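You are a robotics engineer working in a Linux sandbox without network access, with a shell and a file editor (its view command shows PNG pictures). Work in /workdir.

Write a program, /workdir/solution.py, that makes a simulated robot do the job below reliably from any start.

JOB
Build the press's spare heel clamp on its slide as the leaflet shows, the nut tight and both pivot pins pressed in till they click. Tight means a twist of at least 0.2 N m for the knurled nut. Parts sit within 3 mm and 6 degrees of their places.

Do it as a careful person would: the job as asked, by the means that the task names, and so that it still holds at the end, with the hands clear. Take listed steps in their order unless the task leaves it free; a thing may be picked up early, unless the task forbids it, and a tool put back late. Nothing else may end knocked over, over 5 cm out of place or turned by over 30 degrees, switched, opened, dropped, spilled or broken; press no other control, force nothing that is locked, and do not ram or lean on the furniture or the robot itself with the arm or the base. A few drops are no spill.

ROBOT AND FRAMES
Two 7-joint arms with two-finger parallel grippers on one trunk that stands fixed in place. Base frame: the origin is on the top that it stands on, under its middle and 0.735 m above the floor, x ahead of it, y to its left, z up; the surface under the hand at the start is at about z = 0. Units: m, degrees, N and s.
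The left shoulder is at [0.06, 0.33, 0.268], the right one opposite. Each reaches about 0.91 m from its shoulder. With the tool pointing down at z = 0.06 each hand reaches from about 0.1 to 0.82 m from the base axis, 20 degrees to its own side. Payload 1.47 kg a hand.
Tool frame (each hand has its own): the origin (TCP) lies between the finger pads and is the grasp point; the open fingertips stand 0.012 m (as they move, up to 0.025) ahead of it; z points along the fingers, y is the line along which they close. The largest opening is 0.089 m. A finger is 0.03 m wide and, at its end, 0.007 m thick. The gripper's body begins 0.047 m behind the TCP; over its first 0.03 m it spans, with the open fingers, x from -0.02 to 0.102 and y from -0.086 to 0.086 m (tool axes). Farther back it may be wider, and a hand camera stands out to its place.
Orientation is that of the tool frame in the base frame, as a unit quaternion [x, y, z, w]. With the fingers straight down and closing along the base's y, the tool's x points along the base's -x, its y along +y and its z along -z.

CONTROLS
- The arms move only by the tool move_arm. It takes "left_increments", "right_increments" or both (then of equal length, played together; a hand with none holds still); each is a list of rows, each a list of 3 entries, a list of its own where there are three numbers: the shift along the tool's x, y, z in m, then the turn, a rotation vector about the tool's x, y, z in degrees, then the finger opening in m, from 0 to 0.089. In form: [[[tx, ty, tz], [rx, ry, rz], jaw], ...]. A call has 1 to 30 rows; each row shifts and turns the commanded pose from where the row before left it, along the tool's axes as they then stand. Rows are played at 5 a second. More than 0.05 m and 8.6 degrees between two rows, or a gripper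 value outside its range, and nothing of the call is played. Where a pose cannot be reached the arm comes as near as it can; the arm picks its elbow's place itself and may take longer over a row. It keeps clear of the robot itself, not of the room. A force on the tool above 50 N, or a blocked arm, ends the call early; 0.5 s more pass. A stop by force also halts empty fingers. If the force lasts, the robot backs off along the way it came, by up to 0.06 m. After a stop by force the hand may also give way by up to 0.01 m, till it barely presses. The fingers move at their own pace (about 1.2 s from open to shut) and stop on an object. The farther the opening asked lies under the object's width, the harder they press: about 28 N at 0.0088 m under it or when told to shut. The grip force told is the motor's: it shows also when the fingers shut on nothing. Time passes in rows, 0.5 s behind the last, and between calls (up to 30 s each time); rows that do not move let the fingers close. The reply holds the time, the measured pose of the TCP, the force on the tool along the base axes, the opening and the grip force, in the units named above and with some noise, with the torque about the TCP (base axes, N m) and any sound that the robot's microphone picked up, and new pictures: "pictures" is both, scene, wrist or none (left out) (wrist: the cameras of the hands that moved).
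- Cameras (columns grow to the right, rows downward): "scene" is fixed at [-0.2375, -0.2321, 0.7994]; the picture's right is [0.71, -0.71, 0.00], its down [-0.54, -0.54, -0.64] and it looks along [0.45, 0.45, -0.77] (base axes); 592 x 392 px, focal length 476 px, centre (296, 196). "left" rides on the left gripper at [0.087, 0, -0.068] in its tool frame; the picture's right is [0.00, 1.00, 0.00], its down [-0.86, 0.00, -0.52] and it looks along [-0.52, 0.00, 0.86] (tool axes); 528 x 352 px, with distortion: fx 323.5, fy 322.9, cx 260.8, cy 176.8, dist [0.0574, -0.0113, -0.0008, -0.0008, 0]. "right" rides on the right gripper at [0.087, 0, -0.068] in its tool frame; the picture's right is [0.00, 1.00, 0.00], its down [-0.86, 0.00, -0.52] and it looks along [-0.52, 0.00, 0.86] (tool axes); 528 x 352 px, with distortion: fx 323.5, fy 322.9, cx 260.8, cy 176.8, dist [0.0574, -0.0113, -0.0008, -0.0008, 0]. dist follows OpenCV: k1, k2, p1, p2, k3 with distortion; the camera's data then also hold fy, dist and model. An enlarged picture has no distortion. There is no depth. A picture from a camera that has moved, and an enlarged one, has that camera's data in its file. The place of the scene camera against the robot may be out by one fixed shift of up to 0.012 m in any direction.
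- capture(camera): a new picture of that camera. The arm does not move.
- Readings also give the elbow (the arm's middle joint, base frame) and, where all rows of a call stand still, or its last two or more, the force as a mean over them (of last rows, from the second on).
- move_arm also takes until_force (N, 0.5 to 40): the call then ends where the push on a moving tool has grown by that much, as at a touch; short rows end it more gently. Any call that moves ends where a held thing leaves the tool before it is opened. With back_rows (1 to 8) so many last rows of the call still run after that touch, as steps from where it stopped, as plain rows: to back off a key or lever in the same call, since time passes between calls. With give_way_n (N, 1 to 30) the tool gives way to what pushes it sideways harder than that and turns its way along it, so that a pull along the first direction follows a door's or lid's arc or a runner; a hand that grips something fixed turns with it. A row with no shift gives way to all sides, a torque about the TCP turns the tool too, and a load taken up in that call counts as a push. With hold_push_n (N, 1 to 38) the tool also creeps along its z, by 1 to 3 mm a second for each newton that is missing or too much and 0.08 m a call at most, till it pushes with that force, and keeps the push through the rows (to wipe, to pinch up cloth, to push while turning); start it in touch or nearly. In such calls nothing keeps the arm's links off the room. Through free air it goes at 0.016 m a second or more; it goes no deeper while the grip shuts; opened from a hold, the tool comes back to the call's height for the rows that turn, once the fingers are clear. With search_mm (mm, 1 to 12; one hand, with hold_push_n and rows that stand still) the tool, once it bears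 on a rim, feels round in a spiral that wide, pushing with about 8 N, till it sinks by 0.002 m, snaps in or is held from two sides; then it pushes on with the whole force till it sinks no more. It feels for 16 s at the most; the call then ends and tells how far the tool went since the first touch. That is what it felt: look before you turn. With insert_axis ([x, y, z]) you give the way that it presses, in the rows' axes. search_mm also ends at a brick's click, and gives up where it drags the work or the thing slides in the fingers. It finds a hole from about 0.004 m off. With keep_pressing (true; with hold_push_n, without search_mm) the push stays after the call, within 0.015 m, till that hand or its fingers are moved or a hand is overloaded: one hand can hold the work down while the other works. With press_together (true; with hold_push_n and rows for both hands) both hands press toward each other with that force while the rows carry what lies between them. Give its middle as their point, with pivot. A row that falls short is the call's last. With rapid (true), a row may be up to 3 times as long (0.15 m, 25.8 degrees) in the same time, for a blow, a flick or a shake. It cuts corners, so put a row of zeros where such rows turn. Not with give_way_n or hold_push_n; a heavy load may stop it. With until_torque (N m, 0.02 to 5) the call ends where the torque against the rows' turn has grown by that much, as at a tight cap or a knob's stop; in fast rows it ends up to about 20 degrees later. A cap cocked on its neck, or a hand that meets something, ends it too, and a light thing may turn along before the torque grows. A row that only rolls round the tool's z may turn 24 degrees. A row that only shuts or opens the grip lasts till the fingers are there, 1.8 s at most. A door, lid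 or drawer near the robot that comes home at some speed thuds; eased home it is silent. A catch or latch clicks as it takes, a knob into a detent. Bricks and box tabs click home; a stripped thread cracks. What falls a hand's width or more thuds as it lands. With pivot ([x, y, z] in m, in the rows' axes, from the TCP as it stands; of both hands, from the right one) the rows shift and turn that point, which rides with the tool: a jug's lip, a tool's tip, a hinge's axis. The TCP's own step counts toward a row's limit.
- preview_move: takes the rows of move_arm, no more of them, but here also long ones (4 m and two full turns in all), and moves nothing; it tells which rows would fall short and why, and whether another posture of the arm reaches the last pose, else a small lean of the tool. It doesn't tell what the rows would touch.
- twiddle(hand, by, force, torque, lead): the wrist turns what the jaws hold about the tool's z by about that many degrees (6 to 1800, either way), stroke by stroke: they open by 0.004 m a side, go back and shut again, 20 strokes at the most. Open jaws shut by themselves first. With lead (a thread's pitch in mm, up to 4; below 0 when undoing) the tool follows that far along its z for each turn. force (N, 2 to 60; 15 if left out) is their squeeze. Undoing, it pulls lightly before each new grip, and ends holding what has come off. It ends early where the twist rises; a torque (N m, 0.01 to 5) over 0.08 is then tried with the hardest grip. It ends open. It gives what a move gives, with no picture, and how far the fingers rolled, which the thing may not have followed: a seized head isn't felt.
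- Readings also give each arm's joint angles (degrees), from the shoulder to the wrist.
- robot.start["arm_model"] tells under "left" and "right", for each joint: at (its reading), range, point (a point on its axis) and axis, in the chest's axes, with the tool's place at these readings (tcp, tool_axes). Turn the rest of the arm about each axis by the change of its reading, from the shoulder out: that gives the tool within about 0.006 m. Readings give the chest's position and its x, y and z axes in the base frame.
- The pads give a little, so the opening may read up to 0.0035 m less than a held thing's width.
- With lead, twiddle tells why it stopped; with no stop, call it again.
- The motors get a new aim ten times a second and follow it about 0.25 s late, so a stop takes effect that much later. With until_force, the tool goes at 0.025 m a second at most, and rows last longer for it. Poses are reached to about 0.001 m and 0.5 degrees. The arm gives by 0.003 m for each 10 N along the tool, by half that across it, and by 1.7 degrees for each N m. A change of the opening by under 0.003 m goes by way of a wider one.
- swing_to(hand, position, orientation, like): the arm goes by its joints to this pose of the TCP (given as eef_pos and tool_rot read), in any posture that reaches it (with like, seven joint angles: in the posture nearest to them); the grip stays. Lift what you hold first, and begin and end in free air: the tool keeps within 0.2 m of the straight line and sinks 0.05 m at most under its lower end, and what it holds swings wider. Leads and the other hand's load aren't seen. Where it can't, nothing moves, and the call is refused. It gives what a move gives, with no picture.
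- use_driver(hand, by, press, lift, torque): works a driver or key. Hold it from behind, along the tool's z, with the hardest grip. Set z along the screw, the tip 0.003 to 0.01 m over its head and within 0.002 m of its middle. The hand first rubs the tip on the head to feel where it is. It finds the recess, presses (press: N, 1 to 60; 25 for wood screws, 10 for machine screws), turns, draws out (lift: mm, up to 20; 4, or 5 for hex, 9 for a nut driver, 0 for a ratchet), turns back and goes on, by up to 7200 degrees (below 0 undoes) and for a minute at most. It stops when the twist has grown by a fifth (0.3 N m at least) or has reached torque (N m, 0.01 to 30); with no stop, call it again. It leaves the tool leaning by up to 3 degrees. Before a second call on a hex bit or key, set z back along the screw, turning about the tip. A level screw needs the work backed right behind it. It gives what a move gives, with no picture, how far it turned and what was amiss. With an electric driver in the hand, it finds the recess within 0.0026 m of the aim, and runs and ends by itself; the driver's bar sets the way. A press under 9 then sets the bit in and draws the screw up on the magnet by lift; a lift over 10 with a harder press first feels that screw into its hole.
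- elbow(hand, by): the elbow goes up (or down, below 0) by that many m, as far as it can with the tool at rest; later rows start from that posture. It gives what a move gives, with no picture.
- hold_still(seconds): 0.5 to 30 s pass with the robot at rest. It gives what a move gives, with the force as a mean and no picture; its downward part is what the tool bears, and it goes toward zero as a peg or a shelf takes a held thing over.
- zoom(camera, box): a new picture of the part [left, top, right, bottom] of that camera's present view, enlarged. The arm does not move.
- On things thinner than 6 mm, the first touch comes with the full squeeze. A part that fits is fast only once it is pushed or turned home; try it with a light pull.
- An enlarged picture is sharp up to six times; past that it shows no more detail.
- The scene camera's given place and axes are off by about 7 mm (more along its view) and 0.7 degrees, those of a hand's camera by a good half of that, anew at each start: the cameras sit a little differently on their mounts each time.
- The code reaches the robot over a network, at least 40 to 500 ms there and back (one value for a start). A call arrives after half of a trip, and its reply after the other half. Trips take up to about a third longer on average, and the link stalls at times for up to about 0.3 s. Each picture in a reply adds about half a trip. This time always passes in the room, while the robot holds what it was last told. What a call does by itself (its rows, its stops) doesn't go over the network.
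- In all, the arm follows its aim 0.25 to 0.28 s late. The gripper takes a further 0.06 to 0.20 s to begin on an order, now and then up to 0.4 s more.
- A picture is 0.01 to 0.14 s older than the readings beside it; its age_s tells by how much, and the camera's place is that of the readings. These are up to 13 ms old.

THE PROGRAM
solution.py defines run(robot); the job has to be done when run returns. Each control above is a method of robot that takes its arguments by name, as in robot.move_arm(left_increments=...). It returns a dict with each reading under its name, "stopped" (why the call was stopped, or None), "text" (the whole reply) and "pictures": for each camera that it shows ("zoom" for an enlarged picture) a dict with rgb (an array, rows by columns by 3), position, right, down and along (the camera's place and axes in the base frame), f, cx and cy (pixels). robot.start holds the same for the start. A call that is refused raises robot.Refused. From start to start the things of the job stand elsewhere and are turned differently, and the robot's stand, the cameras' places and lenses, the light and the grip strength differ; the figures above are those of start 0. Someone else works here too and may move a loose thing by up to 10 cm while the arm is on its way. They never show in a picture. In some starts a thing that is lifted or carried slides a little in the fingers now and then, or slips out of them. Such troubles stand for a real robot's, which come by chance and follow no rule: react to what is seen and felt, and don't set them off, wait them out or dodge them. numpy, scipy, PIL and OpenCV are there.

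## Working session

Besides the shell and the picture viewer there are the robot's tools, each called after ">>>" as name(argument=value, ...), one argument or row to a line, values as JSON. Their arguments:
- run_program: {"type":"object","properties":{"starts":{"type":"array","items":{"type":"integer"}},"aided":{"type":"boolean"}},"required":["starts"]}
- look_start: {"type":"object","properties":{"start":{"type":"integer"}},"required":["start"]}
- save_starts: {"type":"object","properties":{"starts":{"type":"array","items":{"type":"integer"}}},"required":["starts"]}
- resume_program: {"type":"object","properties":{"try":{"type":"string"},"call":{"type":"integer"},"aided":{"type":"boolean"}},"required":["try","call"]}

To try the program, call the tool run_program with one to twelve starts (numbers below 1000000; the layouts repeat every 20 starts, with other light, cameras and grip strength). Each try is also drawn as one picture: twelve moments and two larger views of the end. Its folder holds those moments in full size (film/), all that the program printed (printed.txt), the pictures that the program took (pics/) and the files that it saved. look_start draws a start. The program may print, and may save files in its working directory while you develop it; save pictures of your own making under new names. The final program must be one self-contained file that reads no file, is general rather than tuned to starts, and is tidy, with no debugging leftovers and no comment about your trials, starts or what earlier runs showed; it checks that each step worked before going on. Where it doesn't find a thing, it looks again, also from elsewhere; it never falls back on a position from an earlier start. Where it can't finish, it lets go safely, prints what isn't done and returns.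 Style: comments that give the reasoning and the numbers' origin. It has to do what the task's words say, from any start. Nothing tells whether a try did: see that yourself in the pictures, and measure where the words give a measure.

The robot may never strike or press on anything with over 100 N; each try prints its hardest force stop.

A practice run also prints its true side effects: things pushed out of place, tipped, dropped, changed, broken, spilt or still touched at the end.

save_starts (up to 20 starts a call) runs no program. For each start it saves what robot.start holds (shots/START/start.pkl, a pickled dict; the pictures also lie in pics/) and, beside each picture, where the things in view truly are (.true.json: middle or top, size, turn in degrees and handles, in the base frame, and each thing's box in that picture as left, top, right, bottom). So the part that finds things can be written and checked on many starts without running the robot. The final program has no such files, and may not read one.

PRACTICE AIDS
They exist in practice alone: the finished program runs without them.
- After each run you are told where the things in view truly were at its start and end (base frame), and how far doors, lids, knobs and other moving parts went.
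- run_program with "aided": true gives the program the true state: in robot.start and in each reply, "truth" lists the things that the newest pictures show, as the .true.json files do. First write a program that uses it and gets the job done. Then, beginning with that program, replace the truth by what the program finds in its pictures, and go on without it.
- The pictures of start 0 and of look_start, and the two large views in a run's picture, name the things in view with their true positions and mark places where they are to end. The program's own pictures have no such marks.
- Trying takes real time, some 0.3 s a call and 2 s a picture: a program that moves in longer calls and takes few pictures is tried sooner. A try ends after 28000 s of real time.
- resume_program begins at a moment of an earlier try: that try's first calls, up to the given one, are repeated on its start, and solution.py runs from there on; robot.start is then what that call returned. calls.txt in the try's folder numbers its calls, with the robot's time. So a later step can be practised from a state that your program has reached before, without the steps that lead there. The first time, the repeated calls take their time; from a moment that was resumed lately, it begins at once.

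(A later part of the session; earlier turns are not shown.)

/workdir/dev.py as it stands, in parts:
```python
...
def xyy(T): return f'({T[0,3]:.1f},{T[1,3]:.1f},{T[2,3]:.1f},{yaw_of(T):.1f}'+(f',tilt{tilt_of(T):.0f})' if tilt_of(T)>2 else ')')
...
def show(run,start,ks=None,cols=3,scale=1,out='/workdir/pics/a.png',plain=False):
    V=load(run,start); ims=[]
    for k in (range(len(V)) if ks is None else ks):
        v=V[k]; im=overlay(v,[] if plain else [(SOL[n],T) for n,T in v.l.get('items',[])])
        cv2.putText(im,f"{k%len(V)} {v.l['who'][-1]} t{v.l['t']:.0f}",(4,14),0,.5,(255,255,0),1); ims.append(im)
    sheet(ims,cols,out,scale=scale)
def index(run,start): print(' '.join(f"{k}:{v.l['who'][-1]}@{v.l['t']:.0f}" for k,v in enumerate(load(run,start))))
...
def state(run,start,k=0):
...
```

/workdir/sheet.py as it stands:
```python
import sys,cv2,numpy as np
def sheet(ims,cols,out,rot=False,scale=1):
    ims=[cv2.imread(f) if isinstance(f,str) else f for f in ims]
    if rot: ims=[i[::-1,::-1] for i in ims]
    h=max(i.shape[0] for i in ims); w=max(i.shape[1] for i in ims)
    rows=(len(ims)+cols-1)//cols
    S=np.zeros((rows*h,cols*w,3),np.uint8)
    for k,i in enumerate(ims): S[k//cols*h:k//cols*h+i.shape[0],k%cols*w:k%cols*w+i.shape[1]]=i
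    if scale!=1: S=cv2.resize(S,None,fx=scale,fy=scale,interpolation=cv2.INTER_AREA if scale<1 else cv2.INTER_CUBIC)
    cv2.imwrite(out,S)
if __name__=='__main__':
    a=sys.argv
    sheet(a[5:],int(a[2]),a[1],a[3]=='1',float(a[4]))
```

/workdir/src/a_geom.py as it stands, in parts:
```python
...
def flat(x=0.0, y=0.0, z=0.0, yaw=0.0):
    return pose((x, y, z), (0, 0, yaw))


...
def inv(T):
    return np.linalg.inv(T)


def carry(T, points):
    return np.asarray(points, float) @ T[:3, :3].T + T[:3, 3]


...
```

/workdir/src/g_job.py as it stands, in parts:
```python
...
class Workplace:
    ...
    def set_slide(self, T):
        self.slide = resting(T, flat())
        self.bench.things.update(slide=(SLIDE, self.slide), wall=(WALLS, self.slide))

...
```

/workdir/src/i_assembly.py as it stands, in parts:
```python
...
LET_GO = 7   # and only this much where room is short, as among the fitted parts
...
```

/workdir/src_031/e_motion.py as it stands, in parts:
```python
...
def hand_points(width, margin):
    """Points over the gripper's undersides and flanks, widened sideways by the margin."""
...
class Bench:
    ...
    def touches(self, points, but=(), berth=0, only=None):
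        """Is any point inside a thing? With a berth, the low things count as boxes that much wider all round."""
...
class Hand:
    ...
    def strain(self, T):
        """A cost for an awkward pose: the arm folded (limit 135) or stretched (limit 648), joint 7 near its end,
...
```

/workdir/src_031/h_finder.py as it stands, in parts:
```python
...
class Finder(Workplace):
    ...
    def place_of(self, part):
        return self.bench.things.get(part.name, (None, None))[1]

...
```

```bash
cd /workdir && cat src/b_solid.py src/c_models.py; cat build.sh sm.sh why.py
```

```text
# ---------------------------------------------------------------- shapes

class Solid:
    """A part as a union of upright prisms and turned bodies, less its bores.

    It gives the edges that a camera should see and tells what it hides."""

    def __init__(self, spacing):
        self.spacing = spacing  # between the points sampled along an edge
        self.cells = min(5, 20 / spacing)  # raster cells per mm in a prism's inside test
        self.prisms, self.bodies, self.bores = [], [], []
        self.points, self.tangents, self.faint = np.zeros((0, 3)), np.zeros((0, 3)), []

    def _add_edge(self, outline, z, spacing):
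        loop = np.vstack([outline, outline[:1]])
        steps = np.diff(loop, axis=0)
        run = np.r_[0, np.cumsum(norm(steps))]
        count = max(8, int(run[-1] / spacing))
        at = (np.arange(count) + 0.5) * run[-1] / count
        k = np.searchsorted(run, at) - 1
        along = unit(steps[k])
        xy = loop[k] + along * (at - run[k])[:, None]
        self.points = np.vstack([self.points, np.c_[xy, np.full(count, z)]])
        self.tangents = np.vstack([self.tangents, np.c_[along, np.zeros(count)]])

    def _add_circle(self, x, y, r, z):
        self._add_edge(arc(x, y, r, 0, 358, 180), z, min(self.spacing, r / 3))

    def prism(self, outline, z0, z1):
        outline = np.asarray(outline, float)
        corner = outline.min(0) - 3 / self.cells
        cells = (outline - corner) * self.cells
        raster = np.zeros(np.ceil(cells.max(0)[::-1] + 3).astype(int), np.uint8)
        cv2.fillPoly(raster, [np.round(cells).astype(np.int32)], 1)
        self.prisms.append((outline, z0, z1, corner, cv2.erode(raster, None) > 0))
        self._add_edge(outline, z1, self.spacing)
        self._add_edge(outline, z0, 2.5 * self.spacing)  # a foot blurs into its shadow: fewer samples
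        return self

    def body(self, x, y, profile, faint=()):
        """Turned body from (radius, z) pairs, z rising; the corners listed as `faint` show only in its outline."""
        self.bodies.append((np.array([x, y], float), np.array(profile, float)))
        for k, (r, z) in enumerate(profile):
            first = len(self.points)
            self._add_circle(x, y, r, z)
            if k in faint:
                self.faint += range(first, len(self.points))
        return self

    def bore(self, x, y, r, z0, z1):
        self.bores.append((np.array([x, y], float), r, z0, z1))
        self._add_circle(x, y, r, z1)
        return self

    def printed(self, start, end):
        """A line printed on the surface."""
        start, end = np.asarray(start, float), np.asarray(end, float)
        points = np.linspace(start, end, int(norm(end - start) / self.spacing))
        self.points = np.vstack([self.points, points])
        self.tangents = np.vstack([self.tangents, np.tile(unit(end - start), (len(points), 1))])

    def bounds(self):
        corners = [np.r_[xy, z] for outline, z0, z1, _, _ in self.prisms for xy in outline for z in (z0, z1)]
        corners += [np.r_[centre + side * r, z] for centre, profile in self.bodies for r, z in profile for side in (-1, 1)]
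        return np.min(corners, axis=0), np.max(corners, axis=0)

    def contains(self, points):
        xy, z = points[..., :2], points[..., 2]
        inside = np.zeros(z.shape, bool)
        for _, z0, z1, corner, raster in self.prisms:
            level = (z > z0) & (z < z1)
            cell = np.clip(np.round((xy[level] - corner) * self.cells).astype(int), 0, np.array(raster.shape[::-1]) - 1)
            inside[level] |= raster[cell[:, 1], cell[:, 0]]
        for centre, profile in self.bodies:
            level = (z > profile[0, 1]) & (z < profile[-1, 1])
            inside[level] |= norm(xy[level] - centre) < np.interp(z[level], profile[:, 1], profile[:, 0]) - 0.15
        for centre, r, z0, z1 in self.bores:
            inside[inside] = (norm(xy[inside] - centre) > r + 0.15) | (z[inside] < z0) | (z[inside] > z1)
        return inside

    def hides(self, points, eye):
        """Which of the points this solid hides from the eye (all in its own frame)."""
        steps = np.r_[0.5, 1, 1.7, np.arange(2.5, 20, 1.5), np.arange(20, 80, 3.0)]
        return self.contains(points[:, None] + unit(eye - points)[:, None] * steps[:, None]).any(1)

    def edges(self, eye):
        """Points and tangents of the edges in sight of the eye, with the turned bodies' flanks."""
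        points, tangents = [self.points], [self.tangents]
        for centre, profile in self.bodies:
            to_eye = eye[:2] - centre
            for (r0, z0), (r1, z1) in zip(profile[:-1], profile[1:]):
                if r0 != r1 or z1 - z0 < 3 or norm(to_eye) < 2 * r0:
                    continue
                z = np.arange(z0 + 1, z1 - 0.5, min(self.spacing, 1.5))
                for side in (-1, 1):
                    a = np.arctan2(to_eye[1], to_eye[0]) + side * np.arccos(r0 / norm(to_eye))
                    xy = centre + r0 * np.array([np.cos(a), np.sin(a)])
                    points.append(np.c_[np.tile(xy, (len(z), 1)), z])
                    tangents.append(np.tile([0.0, 0.0, 1.0], (len(z), 1)))
        points, tangents = np.vstack(points), np.vstack(tangents)
        seen = ~self.hides(points, eye)
        seen[self.faint] &= ~self.hides(points[self.faint], 2 * points[self.faint] - eye)
        return points[seen], tangents[seen]

    def patches(self):
        """Flat or convex pieces of the surface, as corner points, that together fill the silhouette."""
        pieces = []
        for outline, z0, z1, _, _ in self.prisms[:1]:  # further prisms are fittings of another colour
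            outline = cv2.approxPolyDP(outline.astype(np.float32), 0.5, True)[:, 0]
            foot, top = (np.c_[outline, np.full(len(outline), z)] for z in (z0, z1))
            pieces += [(foot, False), (top, False)]
            pieces += [(np.array([foot[k - 1], foot[k], top[k], top[k - 1]]), False) for k in range(len(top))]
        for centre, profile in [] if self.prisms else self.bodies:
            rims = [np.c_[arc(*centre, r, 0, 345, 24), np.full(24, z)] for r, z in profile]
            pieces += [(np.vstack(pair), True) for pair in zip(rims[:-1], rims[1:])]
        return pieces
# All sizes below were measured on the parts with the hand cameras.

def make_slide():
    """Origin: on the bench, on the axis of the boss; x points to the threaded stud."""
    slide = Solid(4).prism(rounded(-62, 128, -98, 98, 10), 0, 18)
    slide.body(0, 0, [(10, 18), (10, 26)]).bore(0, 0, 5.1, 2, 26)
    slide.body(71, 0, [(3.85, 18), (3.85, 42), (3, 44)], faint=[1])
    for side in (-1, 1):
        slide.bore(20, side * 68, 4.25, 2, 18)
        slide.body(-14, side * 66, [(4, 18), (4, 25.5), (1.9, 28.7)], faint=[1])
        slide.prism([(56, side * 18.6), (88, side * 18.6), (88, side * 22.6), (56, side * 22.6)], 18, 25)
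        for x in (-52.2, 117.8):
            slide.body(x, side * 88, [(3.8, 18), (3.8, 20.7)], faint=[0])
    return slide


def make_band():
    """Origin: under the hole in the tab; the open end points to -x."""
    wall = np.vstack([[(-113, -41)], arc(-61, 0, 41, -90, 90, 37), [(-113, 41), (-113, 34.1)],
                      arc(-61, 0, 31.1, 90, -90, 37), [(-113, -34.1)]])
    return Solid(2).prism(wall, 0, 36).prism(rounded(-27, 16.8, -15.8, 15.8, 4), 0, 10).bore(0, 0, 4.8, -1, 10)


def make_arm(side):
    """Origin: under the pivot hole. The green arm (side -1) mirrors the red one."""
    outline = np.array([(-62, -25.7), (-60, -2), (-46, 10), (0, 15), (16, 11), (94, 3), (99, -2), (99, -10),
                        (94, -15), (16, -13), (-38, -14), (-44, -25.7)]) * (1, side)
    arm = Solid(2).prism(outline, 0, 12).bore(0, 0, 4.5, -1, 12).bore(-34, -2 * side, 4.65, -1, 12)
    return arm.body(88, -6 * side, [(4, 12), (4, 23.5), (1.7, 26.7)], faint=[1])


def make_leaflet_grid():
    """The lines between the leaflet's pictures, on its sloping face."""
    def on_face(y, up):
        return -97 + 0.443 * up, y, 0.895 * up

    grid = Solid(6)
    for up in (5, 98, 183):
        grid.printed(on_face(-203, up), on_face(203, up))
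    for y, up in ((-203, 5), (-101, 98), (0, 5), (101, 98), (203, 5)):
        grid.printed(on_face(y, up), on_face(y, 183))
    return grid


SLIDE = make_slide()
BAND = make_band()
RING = Solid(1.5).body(0, 0, [(17.95, 0), (17.95, 12)]).bore(0, 0, 10.5, -1, 12)
NUT = Solid(1.2).body(0, 0, [(8, 0), (8, 5.99), (13.6, 6), (13.6, 16.3), (12.25, 18)], faint=[1])
NUT.bore(0, 0, 4.4, -1, 18).bore(0, 0, 4.4, -1, 0)  # both rims: it may fall upside down
TIE_BAR = Solid(2).prism(rounded(-74, 74, -10, 10, 9.99), 0, 10).bore(62, 0, 4.9, -1, 10).bore(-62, 0, 4.9, -1, 10)
# A pin's origin lies under its collar.
LAST_PIN = Solid(1.2).body(0, 0, [(2.7, -24), (4.9, -21.5), (4.9, -0.01), (13.2, 0), (13.9, 0.8), (13.9, 11.2),
                                  (13.2, 12), (5, 12.01), (5, 41.2), (2.8, 44.3)], faint=[1, 2, 3, 6, 8])
PIVOT_PIN = Solid(1).body(0, 0, [(2.2, -24), (4, -21), (4, -0.01), (9, 0), (9, 2), (7.4, 2.01), (7.4, 12.7),
                                 (9, 12.71), (9, 15.2), (8.5, 16)], faint=[1, 2, 5, 6, 8])
PIN_BLOCK = Solid(3).prism(rounded(-75, 75, -22, 22, 4), 0, 28)
BLOCK_TOP = 28

# What the hands must keep off. The leaflet is a wedge on its side: x runs from its front to its back.
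LEAFLET = Solid(50).prism([(-97, 0), (97, 0), (48, 265), (34, 265)], -210, 210)
LEAFLET_UPRIGHT = pose(turn=(90, 0, 0))
LEAFLET_GRID = make_leaflet_grid()
TRUNK = Solid(50).prism(rounded(-115, 68, -28, 28, 5), 70, 115).body(0, 0, [(48, 0), (48, 75), (21, 76), (21, 400)])
# To the touch, an arm's base reaches further ahead than it looks; the second body covers that with a margin of 5.
ARM_BASE = Solid(50).body(0, 0, [(65, 0), (65, 12), (48, 13), (48, 200)])
ARM_BASE.body(18.5, 0, [(67, 0), (67, 88), (55, 89), (55, 200)])
SHOULDER = {"left": np.array([60, 330, 268.0]), "right": np.array([60, -330, 268.0])}


def fingertip(width):
    """How far the fingertips stand ahead of the TCP: they swing on links as the jaws move."""
    return np.interp(width, [0, 20, 36, 60, 75, 89], [24.4, 25.2, 24.6, 21.3, 17.6, 12.5])


def hand_boxes(width):
    """The gripper as boxes (x0, x1, y0, y1, z0, z1) in the tool frame, the fingers first."""
    tip, half = fingertip(width), width / 2
    finger = [(-15, 15, half, half + 7.3, tip - 42, tip),             # pad plate
              (-7.5, 7.5, half + 7, half + 13.5, tip - 42, tip - 11),  # bar on its back
              (-14, 14, half + 3, half + 18, -47, tip - 40)]           # knuckle
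    link = [(-7, 7, half + 18, half + 32, -60, tip - 48), (-7, 7, half + 32, min(half + 55, 86), -75, tip - 57)]
    pairs = [b for x0, x1, y0, y1, z0, z1 in finger + link for b in ((x0, x1, y0, y1, z0, z1), (x0, x1, -y1, -y0, z0, z1))]
    return pairs + [(-30, 30, -54, 54, -90, -45), (-50, 50, -54, 54, -190, -90), (60, 110, -16, 16, -110, -62)]
#!/bin/bash
# build.sh [dev ["python config"]] | build.sh exp.py
cd /workdir; python3 - "$1" "$2" <<'P'
import glob,sys
fs=sorted(glob.glob('src/[a-y]_*.py'))+(['src/z_dev.py'] if sys.argv[1] else [])
if sys.argv[1] not in ('','dev'): fs.append(sys.argv[1])
s='\n\n\n'.join(open(f).read().strip('\n') for f in fs)+'\n'
if not sys.argv[1]: s=''.join(l for l in s.splitlines(True) if not l.rstrip().endswith('#D'))
s=s.replace('#CONFIG',sys.argv[2])
compile(s,'solution.py','exec'); open('solution.py','w').write(s)
P
#!/bin/bash
# sm.sh RUN : short summary per start
for d in /workdir/runs/$(printf %03d $1)_start*; do echo "## $(basename $d): $(grep '^==' $d/dbg.txt | tail -1)"; grep -v '^  \|^==\|^leaflet\|^SETB\|^$\|^Traceback\|^During' $d/dbg.txt | uniq -c | cut -c6-150; grep -A1 '^  File' $d/dbg.txt | tail -2 | cut -c1-150; done
from dev import *
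Hand.reaches=lambda s,g:True
Workplace.take_turn=Workplace.raise_elbow=lambda s,h:None
def why(run,s,k=None,n=3):
    S=pickle.load(open(f'runs/{run:03d}_start{s}/states.pkl','rb'))
    if k is None: k=next(i for i,x in enumerate(S) if len(x)==4)
    name=[x['step'] for x in S[:k+1] if 'step' in x][-1]
    w,d=state(run,s,k); part=next(p for p in w.parts if p.name==name); w.set_slide(w.slide)
    w.bench.things[name]=(part.solid,settled(part.solid,w.place_of(part)))
    print('##',s,k,name,xyy(w.place_of(part)),round(tilt_of(w.place_of(part))),'slide frame',xyy(inv(w.slide)@w.place_of(part)),[(h.side,h.parked,h.polar(h.aim).round()[:4],h.joints.round()) for h in w.hands])
    for h in w.hands:
        rows=[]
        for i,g in enumerate([*part.grasps,*part.spare_grasps]):
            a=w.tool_poses(h,part,w.place_of(part),g.tool,g.width+LET_GO); b=w.tool_poses(h,part,flat(z=g.short)@w.seat_of(part),g.tool,g.width+LET_GO) if g in part.grasps else []
            rows.append((i,a,b,g))
        print(h.side,'picks',[i for i,a,b,g in rows if a],'puts',[i for i,a,b,g in rows if b])
        ch=cheapest_first((x[0]+y[0]+g.cost,i,x[1],y[1]) for i,a,b,g in rows for x in a[:4] for y in b[:3])
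        for c,i,pick,put in ch[:n]:
            q,T,res=h.joints,h.aim,[]
            for above,below in ((pick@BACKED_OFF,pick),(w.hover(part,put),put)):
                way,q=w.route(h,q,T,above,False)
                if way is None: res.append('no route'); break
                res.append('ok' if w.follow(h,q,h.sweep(above,below),False,gripper=False) is not None else 'no descent'); T=above
            print('  ',round(c,1),i,h.polar(pick).round(),h.polar(put).round(),res)
    t0=time.time()
    try: w.plan(part)
    except Setback as e: print('  ',e)
    print('  time',round(time.time()-t0,1))
    return w,part
if __name__=='__main__':
    for s in sys.argv[2:]: why(int(sys.argv[1]),*map(int,s.split(':')),n=2)
```

```bash
cd /workdir && timeout 500 python3 why.py 33 54:12 2>&1 | grep -v STATE | cut -c1-300 | head -30; cat dev.py; grep -n "tie bar" -A12 runs/033_start54/dbg.txt | tail -60 | cut -c1-200
```

```text
## 54 12 tie bar (328.8,-468.0,0.0,83.4) 0 slide frame (109.6,-203.0,0.0,83.6) [('left', True, array([ 25., 410., 328.,  46.]), array([ 48., -30., -57., 113., -25.,  85.,  68.])), ('right', False, array([ -1., 178., 130.,   1.]), array([ 17., -51., -19., 170., -14.,  70.,  12.]))]
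left picks [] puts [10, 11, 12, 13, 14, 15, 16, 17, 18, 19, 20, 21, 22, 23, 24, 25, 26, 27, 28, 29]
right picks [] puts [10, 11, 12, 13, 14, 15, 16, 17, 18, 19, 20, 21, 22, 23, 24, 25, 26, 27, 28, 29]
  stopover (261.2,65.2,0.0,63.8) False
  stopover (200.7,-54.6,0.0,63.8) False
  stopover (201.0,5.4,0.0,63.8) False
  stopover (261.0,5.2,0.0,63.8) False
  stopover (201.2,65.4,0.0,63.8) False
  stopover (260.7,-54.8,0.0,63.8) False
  stopover (321.0,5.0,0.0,63.8) False
  stopover (320.7,-55.0,0.0,31.8) False
  stopover (261.2,65.2,0.0,63.8) False
  stopover (200.7,-54.6,0.0,63.8) False
  stopover (201.0,5.4,0.0,63.8) False
  stopover (261.0,5.2,0.0,63.8) False
  stopover (201.2,65.4,0.0,63.8) False
  stopover (260.7,-54.8,0.0,63.8) False
  stopover (321.0,5.0,0.0,63.8) False
  stopover (320.7,-55.0,0.0,31.8) False
   neither hand can get hold of it
  time 9.5
import pickle,json,time,glob,sys
from types import SimpleNamespace
for f in sorted(glob.glob('/workdir/src/[a-y]_*.py')): exec(compile(open(f).read(),f,'exec'))
from sheet import sheet
np.set_printoptions(suppress=True,linewidth=200,precision=2)
def xyy(T): return f'({T[0,3]:.1f},{T[1,3]:.1f},{T[2,3]:.1f},{yaw_of(T):.1f}'+(f',tilt{tilt_of(T):.0f})' if tilt_of(T)>2 else ')')
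def overlay(view,items,im=None):
    im=view.rgb[...,::-1].copy() if im is None else im
    for S,T in items:
        f=match_edges(S,T,view,.6)
        if f is None: continue
        for p,g in zip(f.pixels,(f.contrast>0)&(abs(f.offsets)<max(.8,.35*f.scale))): cv2.circle(im,tuple(((p-.5)*16).astype(int)),14,(0,255,0) if g else (255,0,255),-1,cv2.LINE_AA,4)
    return im
def truth(i):
    T={}
    for c in ('scene','left','right'):
        for t in json.load(open(f'/workdir/shots/{i%20}/pics/000_{c}.true.json'))['things']: T[(t['name'],tuple(t['centre']))]=t
    return list(T.values())
def load(run,start=''):
    L=pickle.load(open(glob.glob(f'/workdir/runs/{run:03d}_start{start if start!="" else "*"}/log.pkl')[0],'rb')); V=[]
    for l in L:
        l['pic']['rgb']=cv2.imdecode(l['pic']['rgb'],1); v=View(l['pic'],None if l['mount'] is None or np.allclose(l['mount'],np.eye(4)) else l['mount'],l['tool'],l['width']); v.l=l; v.k=len(V); V.append(v)
    return V
SOL={p.name:p.solid for p in clamp_parts()}; SOL['slide']=SLIDE; SOL['pin block']=PIN_BLOCK
def show(run,start,ks=None,cols=3,scale=1,out='/workdir/pics/a.png',plain=False):
    V=load(run,start); ims=[]
    for k in (range(len(V)) if ks is None else ks):
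        v=V[k]; im=overlay(v,[] if plain else [(SOL[n],T) for n,T in v.l.get('items',[])])
        cv2.putText(im,f"{k%len(V)} {v.l['who'][-1]} t{v.l['t']:.0f}",(4,14),0,.5,(255,255,0),1); ims.append(im)
    sheet(ims,cols,out,scale=scale)
def index(run,start): print(' '.join(f"{k}:{v.l['who'][-1]}@{v.l['t']:.0f}" for k,v in enumerate(load(run,start))))
def crop(v,S,T,at,h,k=None):
    p=v.project(np.array(at,float)); s=v.scale(np.array(at,float)); r=h*s; k=176/r
    M=np.array([[k,0,264-k*p[0]+.5*k-.5],[0,k,176-k*p[1]+.5*k-.5]]); im=cv2.warpAffine(v.rgb[...,::-1],M,(528,352),flags=cv2.INTER_CUBIC); im=np.clip(im*1.5,0,255).astype(np.uint8)
    pts,_=S.edges(carry(inv(T),v.eye))
    for q in v.project(carry(T,pts)): cv2.circle(im,tuple((((q-p)*k+(264,176)-.5)*16).astype(int)),12,(0,255,0),-1,cv2.LINE_AA,4)
    return im
def _mark(*a): pass
def _dump(*a,**k): pass
_NOW=[0]
def state(run,start,k=0):
    s=pickle.load(open(f'/workdir/runs/{run:03d}_start{start}/states.pkl','rb'))[k]
    w=Assembly(SimpleNamespace(start=pickle.load(open(f'/workdir/shots/{start%20}/start.pkl','rb'))))
    w.slide=s['slide']; S=dict(SOL,leaflet=LEAFLET,wall=WALLS,**{p.name:p.solid for p in w.parts})
    for n,T in s['things'].items():
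        if n in S: w.bench.things[n]=(S[n],T)
    for h,d in zip(w.hands,s['hands']): h.__dict__.update(d)
    return w,s
202-  stopover (261.0,5.2,0.0,63.8) False
203-  STATE 34
204-  stopover (201.2,65.4,0.0,63.8) False
205-  STATE 35
--
228:tie bar: neither hand can get hold of it
229-SETBACK 775.8 [ 327.7 -473.4    0. ]
230-  cands 71 [(0.94, '(327.6,-472.8,-0.0,83.1)'), (0.48, '(326.7,-471.9,10.0,82.2,tilt90)'), (0.42, '(335.8,-473.3,10.0,-96.8,tilt90)')]
231:  examine 72 tie bar 0.91 (327.6,-472.8,-0.0,83.1) (327.9,-473.0,0.0,83.2,tilt3)
232-  STATE 47
233-  STATE 48
234-  stopover (261.2,65.2,0.0,63.8) False
235-  STATE 49
236-  stopover (200.7,-54.6,0.0,63.8) False
237-  STATE 50
238-  stopover (201.0,5.4,0.0,63.8) False
239-  STATE 51
240-  stopover (261.0,5.2,0.0,63.8) False
241-  STATE 52
242-  stopover (201.2,65.4,0.0,63.8) False
243-  STATE 53
--
266:tie bar: neither hand can get hold of it
267-SETBACK 795.1 [ 327.9 -473.     0. ]
268-  cands 74 [(0.93, '(327.5,-473.0,-0.0,83.2)'), (0.65, '(163.9,-472.5,10.0,-109.1,tilt90)'), (0.58, '(331.1,-472.4,10.0,-96.8,tilt90)')]
269:  examine 75 tie bar 0.98 (327.5,-473.0,-0.0,83.2) (327.6,-473.2,-0.8,83.2)
270-  STATE 65
271-  STATE 66
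272-  stopover (261.2,65.2,0.0,63.8) False
273-  STATE 67
274-  stopover (200.7,-54.6,0.0,63.8) False
275-  STATE 68
276-  stopover (201.0,5.4,0.0,63.8) False
277-  STATE 69
278-  stopover (261.0,5.2,0.0,63.8) False
279-  STATE 70
280-  stopover (201.2,65.4,0.0,63.8) False
281-  STATE 71
--
304:tie bar: neither hand can get hold of it
305-SETBACK 816.5 [ 327.6 -473.2    0. ]
306-  cands 77 [(0.95, '(327.4,-473.0,-0.0,83.1)'), (0.48, '(325.8,-471.1,10.0,83.2,tilt90)'), (0.46, '(175.6,-480.9,28.0,-109.1,tilt90)')]
307:  examine 78 tie bar 0.94 (327.4,-473.0,-0.0,83.1) (327.5,-473.0,-0.2,83.2)
308-  STATE 83
309-  STATE 84
310-  stopover (261.2,65.2,0.0,63.8) False
311-  STATE 85
312-  stopover (200.7,-54.6,0.0,63.8) False
313-  STATE 86
314-  stopover (201.0,5.4,0.0,63.8) False
315-  STATE 87
316-  stopover (261.0,5.2,0.0,63.8) False
317-  STATE 88
318-  stopover (201.2,65.4,0.0,63.8) False
319-  STATE 89
--
342:tie bar: neither hand can get hold of it
343-SETBACK 836.0 [ 327.5 -473.     0. ]
344:Stopped: the tie bar could not be fitted.
345:Not done: tie bar.
```

```bash
cd /workdir && cat > t1.py <<'E'
from dev import *
w,d=state(33,54,12); w.set_slide(w.slide)
part=w.parts[-1]
for n,(s,T) in w.bench.things.items(): print(n,xyy(T))
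T=w.place_of(part); h=w.hands[1]
for i,g in enumerate(part.grasps[::5]):
    for spin in (0,180):
        tool=T@flat(yaw=spin)@g.tool
        pts=carry(tool,hand_points(g.width+LET_GO,1.5))
        print(i,spin,round(h.strain(tool),2),[n for n in w.bench.things if n!=part.name and w.bench.touches(pts,only=[n])], carry(inv(w.slide)@tool,(0,0,-200)))
index(33,54)
show(33,54,[0,1,2,3,70,71],cols=3)
E
python3 t1.py; head -30 runs/033_start54/dbg.txt | cut -c1-150
```

```text
trunk (0.0,0.0,0.0,0.0)
left base (60.0,330.0,0.0,0.0)
right base (60.0,-330.0,0.0,0.0)
wall (219.9,-264.6,0.0,-0.2)
slide (219.9,-264.6,0.0,-0.2)
leaflet (475.0,-345.9,-0.6,-10.3,tilt90)
tie bar (328.8,-468.0,0.0,83.4)
height ring (220.1,-264.2,18.0,-0.4)
pin block (139.1,-465.5,0.0,70.4)
last pin (220.1,-264.4,30.0,-0.1)
heel band (289.6,-264.7,17.9,0.2)
knurled nut (291.1,-265.1,28.6,-0.1)
red arm (240.3,-196.8,17.9,0.8)
green arm (239.4,-332.8,18.0,-0.4)
red arm's pivot pin (239.6,-196.8,29.9,-0.2)
green arm's pivot pin (239.6,-332.6,29.6,-0.2)
0 0 0.28 ['leaflet'] [ 109.63 -202.97  227.39]
0 180 0.17 ['leaflet'] [ 109.63 -202.97  227.39]
1 0 0.17 ['leaflet'] [ 109.63 -202.97  227.39]
1 180 0.28 ['leaflet'] [ 109.63 -202.97  227.39]
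2 0 0.29 ['leaflet'] [ 106.97 -226.82  227.39]
2 180 0.18 ['leaflet'] [ 112.3  -179.12  227.39]
3 0 0.16 ['leaflet'] [ 106.97 -226.82  227.39]
3 180 0.27 ['leaflet'] [ 112.3  -179.12  227.39]
4 0 0.27 ['leaflet'] [ 112.3  -179.12  227.39]
4 180 0.16 ['leaflet'] [ 106.97 -226.82  227.39]
5 0 0.18 ['leaflet'] [ 112.3  -179.12  227.39]
5 180 0.29 ['leaflet'] [ 106.97 -226.82  227.39]
0:look_at@9 1:look_at@19 2:look_at@26 3:look_at@40 4:look_at@43 5:look_at@46 6:look_at@49 7:look_at@52 8:approach@61 9:see_held@71 10:check@81 11:approach@85 12:look_at@98 13:approach@101 14:see_held@112 15:check@122 16:approach@128 17:see_held@141 18:see_held@144 19:check@158 20:approach@164 21:see_held@175 22:check@183 23:check@368 24:approach@372 25:look_at@385 26:look_at@400 27:look_at@404 28:look_at@407 29:look_at@409 30:look_at@413 31:look_at@418 32:approach@446 33:look_at@466 34:look_at@470 35:look_at@473 36:approach@477 37:see_held@487 38:check@513 39:approach@516 40:approach@518 41:see_held@532 42:see_held@535 43:check@543 44:look_at@550 45:check@550 46:approach@564 47:look_at@574 48:look_at@582 49:check@582 50:approach@593 51:look_at@603 52:look_at@612 53:check@612 54:approach@622 55:look_at@632 56:look_at@641 57:check@641 58:approach@651 59:see_held@665 60:check@681 61:check@695 62:look_at@701 63:check@701 64:approach@708 65:see_held@720 66:check@738 67:check@752 68:look_at@766 69:look_at@771 70:look_at@776 71:look_at@788 72:look_at@791 73:look_at@795 74:look_at@807 75:look_at@811 76:look_at@816 77:look_at@829 78:look_at@832 79:look_at@836
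leaflet 0.92 (484.9,-347.4,-0.9,-8.7)
  sight 0 height ring 0.96 (220.7,-415.4,0.0,37.8)
  sight 0 last pin 0.7 (145.1,-453.0,28.0,65.6)
  sight 0 knurled nut 0.81 (247.3,-488.8,0.0,-2.9)
  sight 0 red arm 0.93 (138.5,-103.8,0.0,3.1)
  sight 0 green arm 0.91 (326.3,-77.7,0.0,3.2)
  sight 0 red arm's pivot pin 0.78 (159.8,-408.6,28.0,76.7)
  sight 0 green arm's pivot pin 0.7 (126.2,-503.7,28.0,81.7)
  sight 0 tie bar 0.65 (325.0,-465.7,0.0,83.4)
  sight 1 heel band 0.88 (277.7,83.3,0.0,6.1)
  sight 1 red arm 0.78 (135.1,-104.5,0.0,3.9)
  sight 1 green arm 0.86 (323.2,-75.8,0.0,3.7)
  sight 2 height ring 0.8 (223.6,-419.3,0.0,39.9)
  sight 2 last pin 0.61 (145.1,-463.5,28.0,89.0)
  sight 2 knurled nut 0.66 (248.8,-495.7,0.0,7.3)
  sight 2 red arm 0.5 (152.0,-113.3,0.0,2.9)
  sight 2 red arm's pivot pin 0.93 (161.7,-415.5,28.0,70.3)
  sight 2 green arm's pivot pin 0.85 (128.4,-510.6,28.0,85.3)
  sight 2 tie bar 0.88 (328.8,-468.0,0.0,83.4)
== height ring 25.6
  STATE 0
  choose right 1.96 1.96 True [array([-28., 190.,  29.,   8.,  -1.,  10.]), array([ 24., 178.,  47.,   6.,  -1.,  10.])]
  cal right (219.6,-264.4,0.0,-0.1) [  1.4  -3.8 -13.1] [-0.1 -0.2  0.2]
  choose right 2.04 2.04 True [array([-29., 190.,  29.,  -6.,   1.,  10.]), array([ 22., 176.,  47.,  -7.,   1.,  10.])]
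  sight 8 height ring 0.99 (220.7,-421.9,0.0,45.0)
  grip 66.4 35.4 26.9 miss [0.1 1.  0.6] [ 0.5  0.6 -0.2]
  held 9 1.0 [ 0.1 -0.2  0.3] [ 0.1  0.  -0.2] 35.4
  down [0.3 0.4 7.7] [-0.4  0.   1. ]
  search [ 0.1 -0.1 -0.9] [ 0.2 -0.4  0.3] h: [-0.0003, -0.0008, -0.0083] | stopped in row 3 (right hand): it sank and bears again, or is held from tw
  check 10 height ring 0.98 (0.5,0.2,0.0,-0.2)
```

View /workdir/pics/a.png

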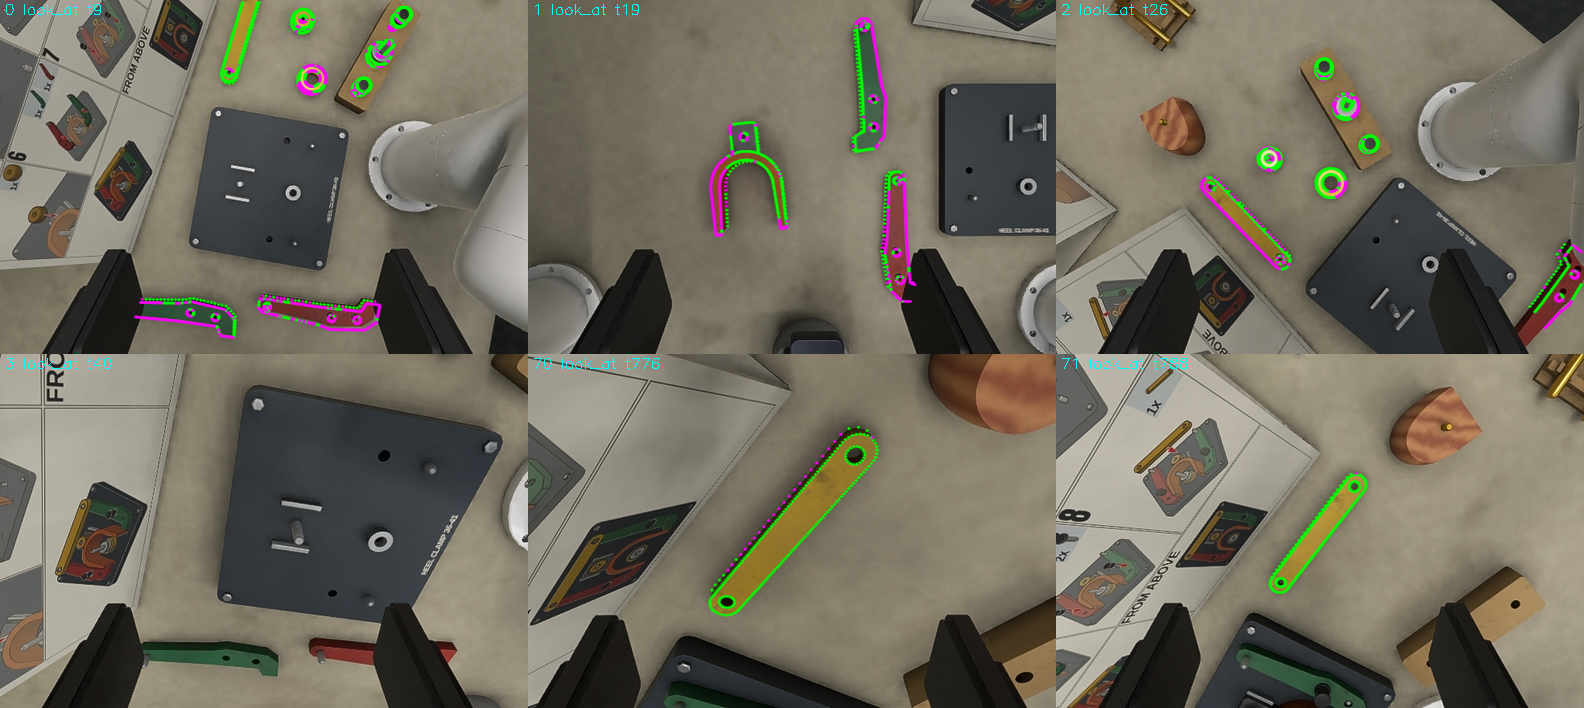

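```bash
cd /workdir && cat > ins.py <<'E'
import glob,re,sys
want=sys.argv[2:]
for d in sorted(sum((glob.glob(f'runs/{int(r):03d}_start*') for r in sys.argv[1].split(',')),[])):
    cur=None; out={}
    for l in open(d+'/dbg.txt'):
        if l.startswith('=='): cur=' '.join(l.split()[1:-1])
        m=re.match(r'  (down|search|again) \[(.*?)\] \[(.*?)\]',l)
        if m: out.setdefault(cur,[]).append(m[1][0]+'['+','.join(m[2].split())+'|'+','.join(str(round(float(x))) for x in m[3].split())+']')
        m=re.match(r'  check \d+ (.*) ([\d.]+) (\(.*\))',l)
        if m and m[1]==cur: out.setdefault(cur,[]).append(m[3])
        if l.startswith('  true'): out.setdefault(cur,[]).append('T')
    for k,v in out.items():
        if any(w==k for w in want): print(d[5:].replace('_start',':'),k[:5],' '.join(v)[:330])
E
python3 ins.py 33 "red arm" "green arm"; python3 ins.py 33 "heel band";  python3 ins.py 33 "tie bar"
```

```text
033:40 red a d[0.5,0.1,0.4|0,1,-4] (0.0,0.1,0.0,-0.2)
033:40 green d[-0.2,0.1,6.1|0,0,-4] s[4.4,2.4,3.9|2,-8,5]
033:41 red a d[0.8,0.3,0.4|1,0,-3] (0.4,0.3,0.1,0.0)
033:41 green d[0.8,1.9,3.8|1,0,-4] s[1.6,1.2,-1.8|-2,-7,6] (-0.4,1.5,-0.0,2.1)
033:42 red a d[0.6,-0.2,-0.2|1,0,-3] (0.4,-0.5,-0.0,-0.1)
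033:42 green d[0.2,0.2,-0.7|0,0,-2] (0.5,0.0,-0.1,0.8)
033:44 red a d[-0.5,0.,-0.1|1,0,-1] (0.1,0.1,-0.1,0.3)
033:44 green d[-0.2,0.1,-0.1|1,0,-2] (0.0,-0.3,-0.2,0.6)
033:47 red a d[-0.4,0.2,0.1|1,-1,-3] (0.2,0.0,0.0,0.0)
033:47 green d[0.2,-0.2,-0.4|0,0,0] (-0.4,0.1,0.1,0.1)
033:49 red a d[0.2,0.4,-0.3|-1,0,-3] (0.0,0.3,-0.1,0.1)
033:49 green d[-0.6,0.3,-0.3|0,0,-2] (-0.5,0.2,-0.1,-0.1)
033:52 red a d[0.7,0.7,0.7|0,0,-3] (-0.4,0.5,0.0,-0.1)
033:52 green d[-0.1,0.5,0.2|1,1,-3] (0.2,0.6,-0.1,0.2)
033:54 red a d[-0.1,-0.1,3.8|0,0,-3] s[3.2,0.6,-3.1|-2,6,3] (-0.4,-0.3,-0.1,1.1)
033:54 green d[0.1,-0.6,0.|0,0,-3] (0.1,-0.5,-0.2,-0.0)
033:55 red a d[-0.2,0.7,0.|0,0,-3] (0.8,0.4,-0.0,0.2)
033:55 green d[-0.3,0.1,-0.7|-3,0,0] (0.3,0.4,-0.1,-0.2)
033:40 heel  d[-0.2,-0.8,25.6|0,0,-2] s[-0.5,-1.,-0.6|1,0,1] (-0.4,0.2,0.1,1.4)
033:41 heel  d[-0.,-1.,4.5|0,1,-1] s[-0.7,-1.1,-0.2|1,1,0] (-0.8,-0.5,0.1,0.4)
033:42 heel  d[1.1,-2.3,25.7|0,0,-1] s[0.,-0.6,-0.4|0,-1,0] (-0.3,0.4,-0.2,1.3)
033:44 heel  d[-0.3,-0.6,0.6|0,1,-2] (-0.7,-0.6,0.1,0.1)
033:47 heel  d[0.6,-0.6,-0.1|1,-1,0] (-0.6,0.4,0.2,0.1)
033:49 heel  d[0.2,-0.1,24.8|-1,0,0] s[0.,-0.2,-0.3|0,-1,0] (0.0,0.2,-0.0,0.4)
033:52 heel  d[-0.4,0.6,-0.2|0,0,-1] (-0.7,0.2,0.1,0.1)
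033:54 heel  d[0.4,0.,24.9|-1,0,0] s[-1.5,-0.8,-0.4|1,0,1] (-1.0,-0.2,-0.1,0.4)
033:55 heel  d[0.3,0.7,1.8|0,-1,-2] (0.5,0.9,-0.2,-0.1)
033:57 heel  d[0.6,0.8,-0.1|0,-1,0] (0.4,0.8,-0.0,0.0)
033:41 tie b d[0.3,-0.3,13.4|0,0,-2] s[0.2,0.1,0.5|1,0,-2] (3.6,-0.9,0.0,-0.4)
033:42 tie b d[-0.1,-0.6,0.3|0,0,-2] (0.0,-1.2,-0.0,-0.1)
033:44 tie b d[1.6,-0.1,-0.6|-1,-1,2] (-1.6,-0.7,-0.0,-0.3)
033:47 tie b d[0.8,1.2,1.|-1,-1,-1] (-0.8,-0.3,0.1,0.0)
033:49 tie b d[0.6,-0.5,-0.1|0,-1,4] (0.3,-1.0,0.0,0.0)
033:52 tie b d[0.6,-1.7,-0.5|0,-1,0] (1.1,-0.5,0.0,0.1)
033:55 tie b d[-0.8,-0.2,0.7|-1,1,2] (1.0,0.9,0.1,-0.3)
```

```bash
cd /workdir && python3 ins.py 26,27,28,29 "red arm" "green arm" | grep ' s\[' ; python3 ins.py 26,27,28,29 "heel band" | cut -c1-200;  sed -n '/== green arm /,$p' runs/033_start40/dbg.txt | grep -v STATE | head -24 | cut -c1-220; grep -n "insert" runs/033_start41/trace.txt | sed -n 5,20p | cut -c1-330
```

```text
026:8 red a d[0.2,-0.2,3.5|1,1,-4] s[0.5,0.4,1.3|-2,7,4] (-2.9,-0.4,0.2,0.5)
026:8 green d[-1.,0.4,2.8|-1,0,-3] s[1.,0.2,1.8|2,1,-3] (-3.0,-0.7,0.2,0.0)
028:10 green d[0.4,0.1,4.|-1,0,-1] s[-1.6,1.2,-1.3|-1,0,-2] (-0.4,0.3,-0.2,0.4)
028:6 red a d[-0.2,-1.1,5.7|3,-1,-3] s[0.1,3.8,-0.8|1,-2,-2] (-0.2,2.0,-0.0,3.4)
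026:12 heel  d[-0.2,0.2,11.5|0,-2,-3] s[-0.9,0.2,-1.3|-2,-2,8] (-0.7,0.2,0.0,-0.0)
026:15 heel  d[0.2,-0.2,25.1|0,-1,-1] s[-0.9,-0.2,-0.8|2,1,-3] (-0.6,0.9,-0.1,0.8)
026:7 heel  d[2.4,-0.1,25.5|0,0,-2] s[1.4,0.2,0.4|0,-2,0] (-0.6,-0.3,0.1,-0.1)
026:8 heel  d[-0.9,-0.1,3.4|0,-1,-3] s[-1.2,0.2,2.6|0,-2,0] d[0.1,0.5,3.4|0,-1,-1] s[-0.9,-0.9,2.6|-1,0,1] d[-1.,-0.4,3.1|-2,0,4] s[-0.8,0.6,2.7|0,-2,0] d[0.6,0.1,3.|0,1,0] s[0.,-0.7,2.7|1,0,0] d[0.7,
026:9 heel  d[0.7,-0.,28.3|0,0,-2] s[-0.8,-0.3,2.6|0,0,2] d[0.1,-0.5,2.8|0,-1,-1] s[-0.9,-0.6,1.9|8,-3,3]
028:10 heel  d[1.,-0.5,25.8|0,0,-1] s[-0.6,0.8,0.|-1,0,0] (-0.2,0.7,0.1,-0.6)
028:11 heel  d[0.5,0.7,-0.3|-1,0,-1] (-0.3,1.1,0.0,-0.1)
028:16 heel  d[1.1,0.5,-0.3|0,0,-2] (0.9,0.3,-0.0,0.2)
028:17 heel  d[1.,0.,-0.2|0,0,-1] (0.3,0.5,-0.1,-0.3)
028:18 heel  d[2.6,0.2,25.|0,0,-3] s[0.6,0.3,-1.2|0,1,2] (0.6,-0.3,-0.0,-0.9)
028:19 heel  d[-0.2,-0.8,24.4|0,0,-2] s[0.7,0.6,0.5|0,0,0] (-0.1,-0.4,0.1,-0.4)
028:2 heel  d[0.8,-0.5,0.3|0,0,-2] (0.5,-0.4,0.0,0.0)
028:3 heel  d[-0.1,0.4,0.4|-1,-1,0] (-0.4,0.4,0.1,-0.2)
028:5 heel  d[-0.8,0.,-0.2|1,1,-2] (-0.4,0.2,0.1,0.6)
028:6 heel  d[0.2,-0.2,-0.2|0,0,0] (0.3,0.1,0.0,0.1)
028:8 heel  d[1.,0.1,15.4|0,0,-2] s[0.3,1.,-0.1|0,-1,0] (0.2,1.0,0.0,0.1)
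028:9 heel  d[0.5,-0.3,0.6|-1,0,1] (0.3,-0.3,0.1,-0.2)
== green arm 521.5
  choose left 2.11 2.11 True [array([  0., 224.,  27.,   5.,   0.,   0.]), array([-56., 376.,  45.,  60.,   0.,   0.])]
  sight 33 green arm 0.8 (254.2,331.0,0.0,2.2)
  grip 532.1 23.9 27.7 miss [-0.4 -0.1  0.1] [ 0.2 -1.2  0.7]
  held 34 0.83 [ 0.1 -0.4  0.4] [-0.2 -1.1  0.1] 23.9
  down [-0.2  0.1  6.1] [ 0.2 -0.2 -3.7]
  search [4.4 2.4 3.9] [ 2.5 -7.7  4.9] : [0.0045, 0.0024, -0.0019]
  SOUND 215 567.8 play<try_travel<bring [263.9  20.5  62.2] stopped in row 8 (left hand): the held thing left the tool
green arm: it slipped out of the fingers
SETBACK 568.9 [263.5  20.9  62.3]
  examine 35 green arm 0.44 (239.7,16.5,18.0,0.1) (238.6,25.0,14.6,10.1,tilt6)
  cands 37 [(0.88, '(239.9,24.3,18.0,10.5)'), (0.52, '(237.3,30.2,-0.0,10.3)'), (0.48, '(278.4,33.9,14.9,-178.9,tilt90)')]
  examine 38 green arm 0.92 (239.9,24.3,18.0,10.5) (239.5,24.3,17.4,10.6)
  stopover (239.7,16.5,18.0,0.1) True
  choose left 9.33 9.33 True [array([ -46.,  391.,   48., -119.,  -17.,   10.]), array([ -48.,  411.,   48., -128.,  -16.,   12.])]
  sight 40 green arm 0.91 (239.1,24.1,18.0,10.6)
  grip 611.6 19.5 28.0 miss [ 0.6  0.3 -0.5] [ 1.  -1.2  0.2]
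green arm: it lay awkwardly and had to be moved first
SETBACK 623.5 [357.8  30.3 114.2]
  examine 41 green arm 0.91 (239.7,16.5,18.0,0.1) (240.4,19.9,17.8,4.3)
  stopover (239.7,16.5,18.0,0.1) True
  choose left 2.14 2.14 True [array([-53., 381.,  45.,  61.,   0.,   0.]), array([-53., 386.,  45.,  57.,   0.,   0.])]
  sight 43 green arm 0.88 (240.7,19.7,18.0,4.3)
  grip 646.8 22.4 27.7 miss [0.  0.5 0.9] [-0.1  0.   1.3]
77:77 t118.5 l play<line<insert {'until_force': 5} p[258.3 153.7  89. ] F[0.1, 0.4, -1.1] M[0.05, -0.02, 0.01] w14.0 q[ 29 -28  14 168  10  40 -24] 
78:78 t122.8 l play<line<insert {'until_force': 5} p[258.5 152.5  64.3] F[0.1, 1.0, -1.1] M[-0.01, 0.0, 0.01] w14.0 q[ 29 -22  15 169  10  32 -23] stopped in row 19 (left hand): the force on the tool changed by as much as was asked
79:79 t134.0 l play<insert<_insert2 {'hold_push_n': 10, 'search_mm': 3} p[257.8 152.4  59.6] F[1.3, 1.2, -0.4] M[0.04, 0.08, -0.01] w14.0 q[ 29 -20  16 169  10  32 -23] the left tool went since the first touch: [-0.0009, -0.0001, -0.0003] | stopped in row 3 (left hand): it sank and bears again, or is held from two sides
95:95 t155.4 l play<line<insert {'until_force': 5} p[288.3 134.7  75.6] F[-0.9, 0.6, -1.1] M[-0.03, 0.0, -0.03] w27.6 q[ 22 -17  21 162  11  34  32] 
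96:96 t156.9 l play<line<insert {'until_force': 5} p[288.1 134.4  73.5] F[0.6, 0.1, 0.4] M[0.01, -0.02, -0.01] w27.6 q[ 21 -16  21 162  11  34  32] stopped in row 4 (left hand): the force on the tool changed by as much as was asked
97:97 t175.0 l play<insert<_insert2 {'hold_push_n': 10, 'search_mm': 3} p[289.2 134.8  65.4] F[3.1, 1.6, -0.3] M[0.07, -0.03, 0.03] w27.1 q[ 21 -14  21 162  10  32  28] the left tool went since the first touch: [0.0003, -0.0003, -0.0001]
151:151 t418.9 l play<line<insert {'until_force': 5} p[274.5 200.3  61. ] F[-0.1, -0.3, -3.3] M[-0.01, -0.05, -0.01] w24.4 q[ 18 -17  12 164  11  43  16] 
152:152 t421.9 l play<line<insert {'until_force': 5} p[275.  201.   47.9] F[1.3, -0.1, -2.8] M[0.02, -0.04, 0.02] w24.4 q[ 18 -14  11 164  12  39  15] stopped in row 11 (left hand): the force on the tool changed by as much as was asked
168:168 t442.9 l play<line<insert {'until_force': 5} p[270.5  69.5  60. ] F[0.7, -1.7, -4.0] M[0.01, 0.0, 0.16] w23.9 q[ 20  -7  32 156   8  30  50] 
169:169 t445.2 l play<line<insert {'until_force': 5} p[271.3  71.   49.8] F[0.8, -0.3, -3.8] M[-0.03, -0.09, 0.04] w23.9 q[ 20  -5  32 157   6  27  51] stopped in row 8 (left hand): the force on the tool changed by as much as was asked
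170:170 t462.6 l play<insert<_insert2 {'hold_push_n': 10, 'search_mm': 3} p[272.1  70.3  44.2] F[-1.5, -6.9, 5.8] M[-0.13, -0.01, 0.51] w23.4 q[ 19  -4  32 156   4  26  51] the left tool went since the first touch: [0.0008, -0.0004, -0.0014]
192:192 t496.2 l play<line<insert {'until_force': 5} p[240.6 203.6  82.8] F[-0.1, -0.8, 0.0] M[-0.02, 0.0, -0.01] w17.5 q[ 44 -39 -12 176 -11  44 -17] 
193:193 t499.9 l play<line<insert {'until_force': 5} p[240.7 202.1  64.2] F[0.0, -0.4, 0.0] M[-0.08, 0.03, -0.01] w17.5 q[ 44 -34 -12 177 -12  38 -17] stopped in row 15 (left hand): the force on the tool changed by as much as was asked
194:194 t504.9 l play<insert<_insert2 {'hold_push_n': 10, 'search_mm': 3} p[240.2 202.   57.4] F[-0.4, 0.7, -0.5] M[0.0, -0.01, 0.02] w17.5 q[ 44 -32 -11 177 -12  35 -16] the left tool went since the first touch: [-0.0011, 0.0002, -0.006] | stopped in row 3 (left hand): it sank and bears again, or is held from two sides
225:225 t547.5 l play<line<insert {'until_force': 5} p[240.9  62.5  84.9] F[-0.3, 0.1, 0.5] M[-0.03, 0.03, -0.01] w17.7 q[ 68  -6 -10 148  -6  49 -14] 
226:226 t549.5 l play<line<insert {'until_force': 5} p[241.5  63.3  78.8] F[-0.4, 0.1, 0.1] M[-0.01, 0.04, -0.01] w17.7 q[ 68  -5 -10 148  -6  48 -14] stopped in row 7 (left hand): the force on the tool changed by as much as was asked
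```

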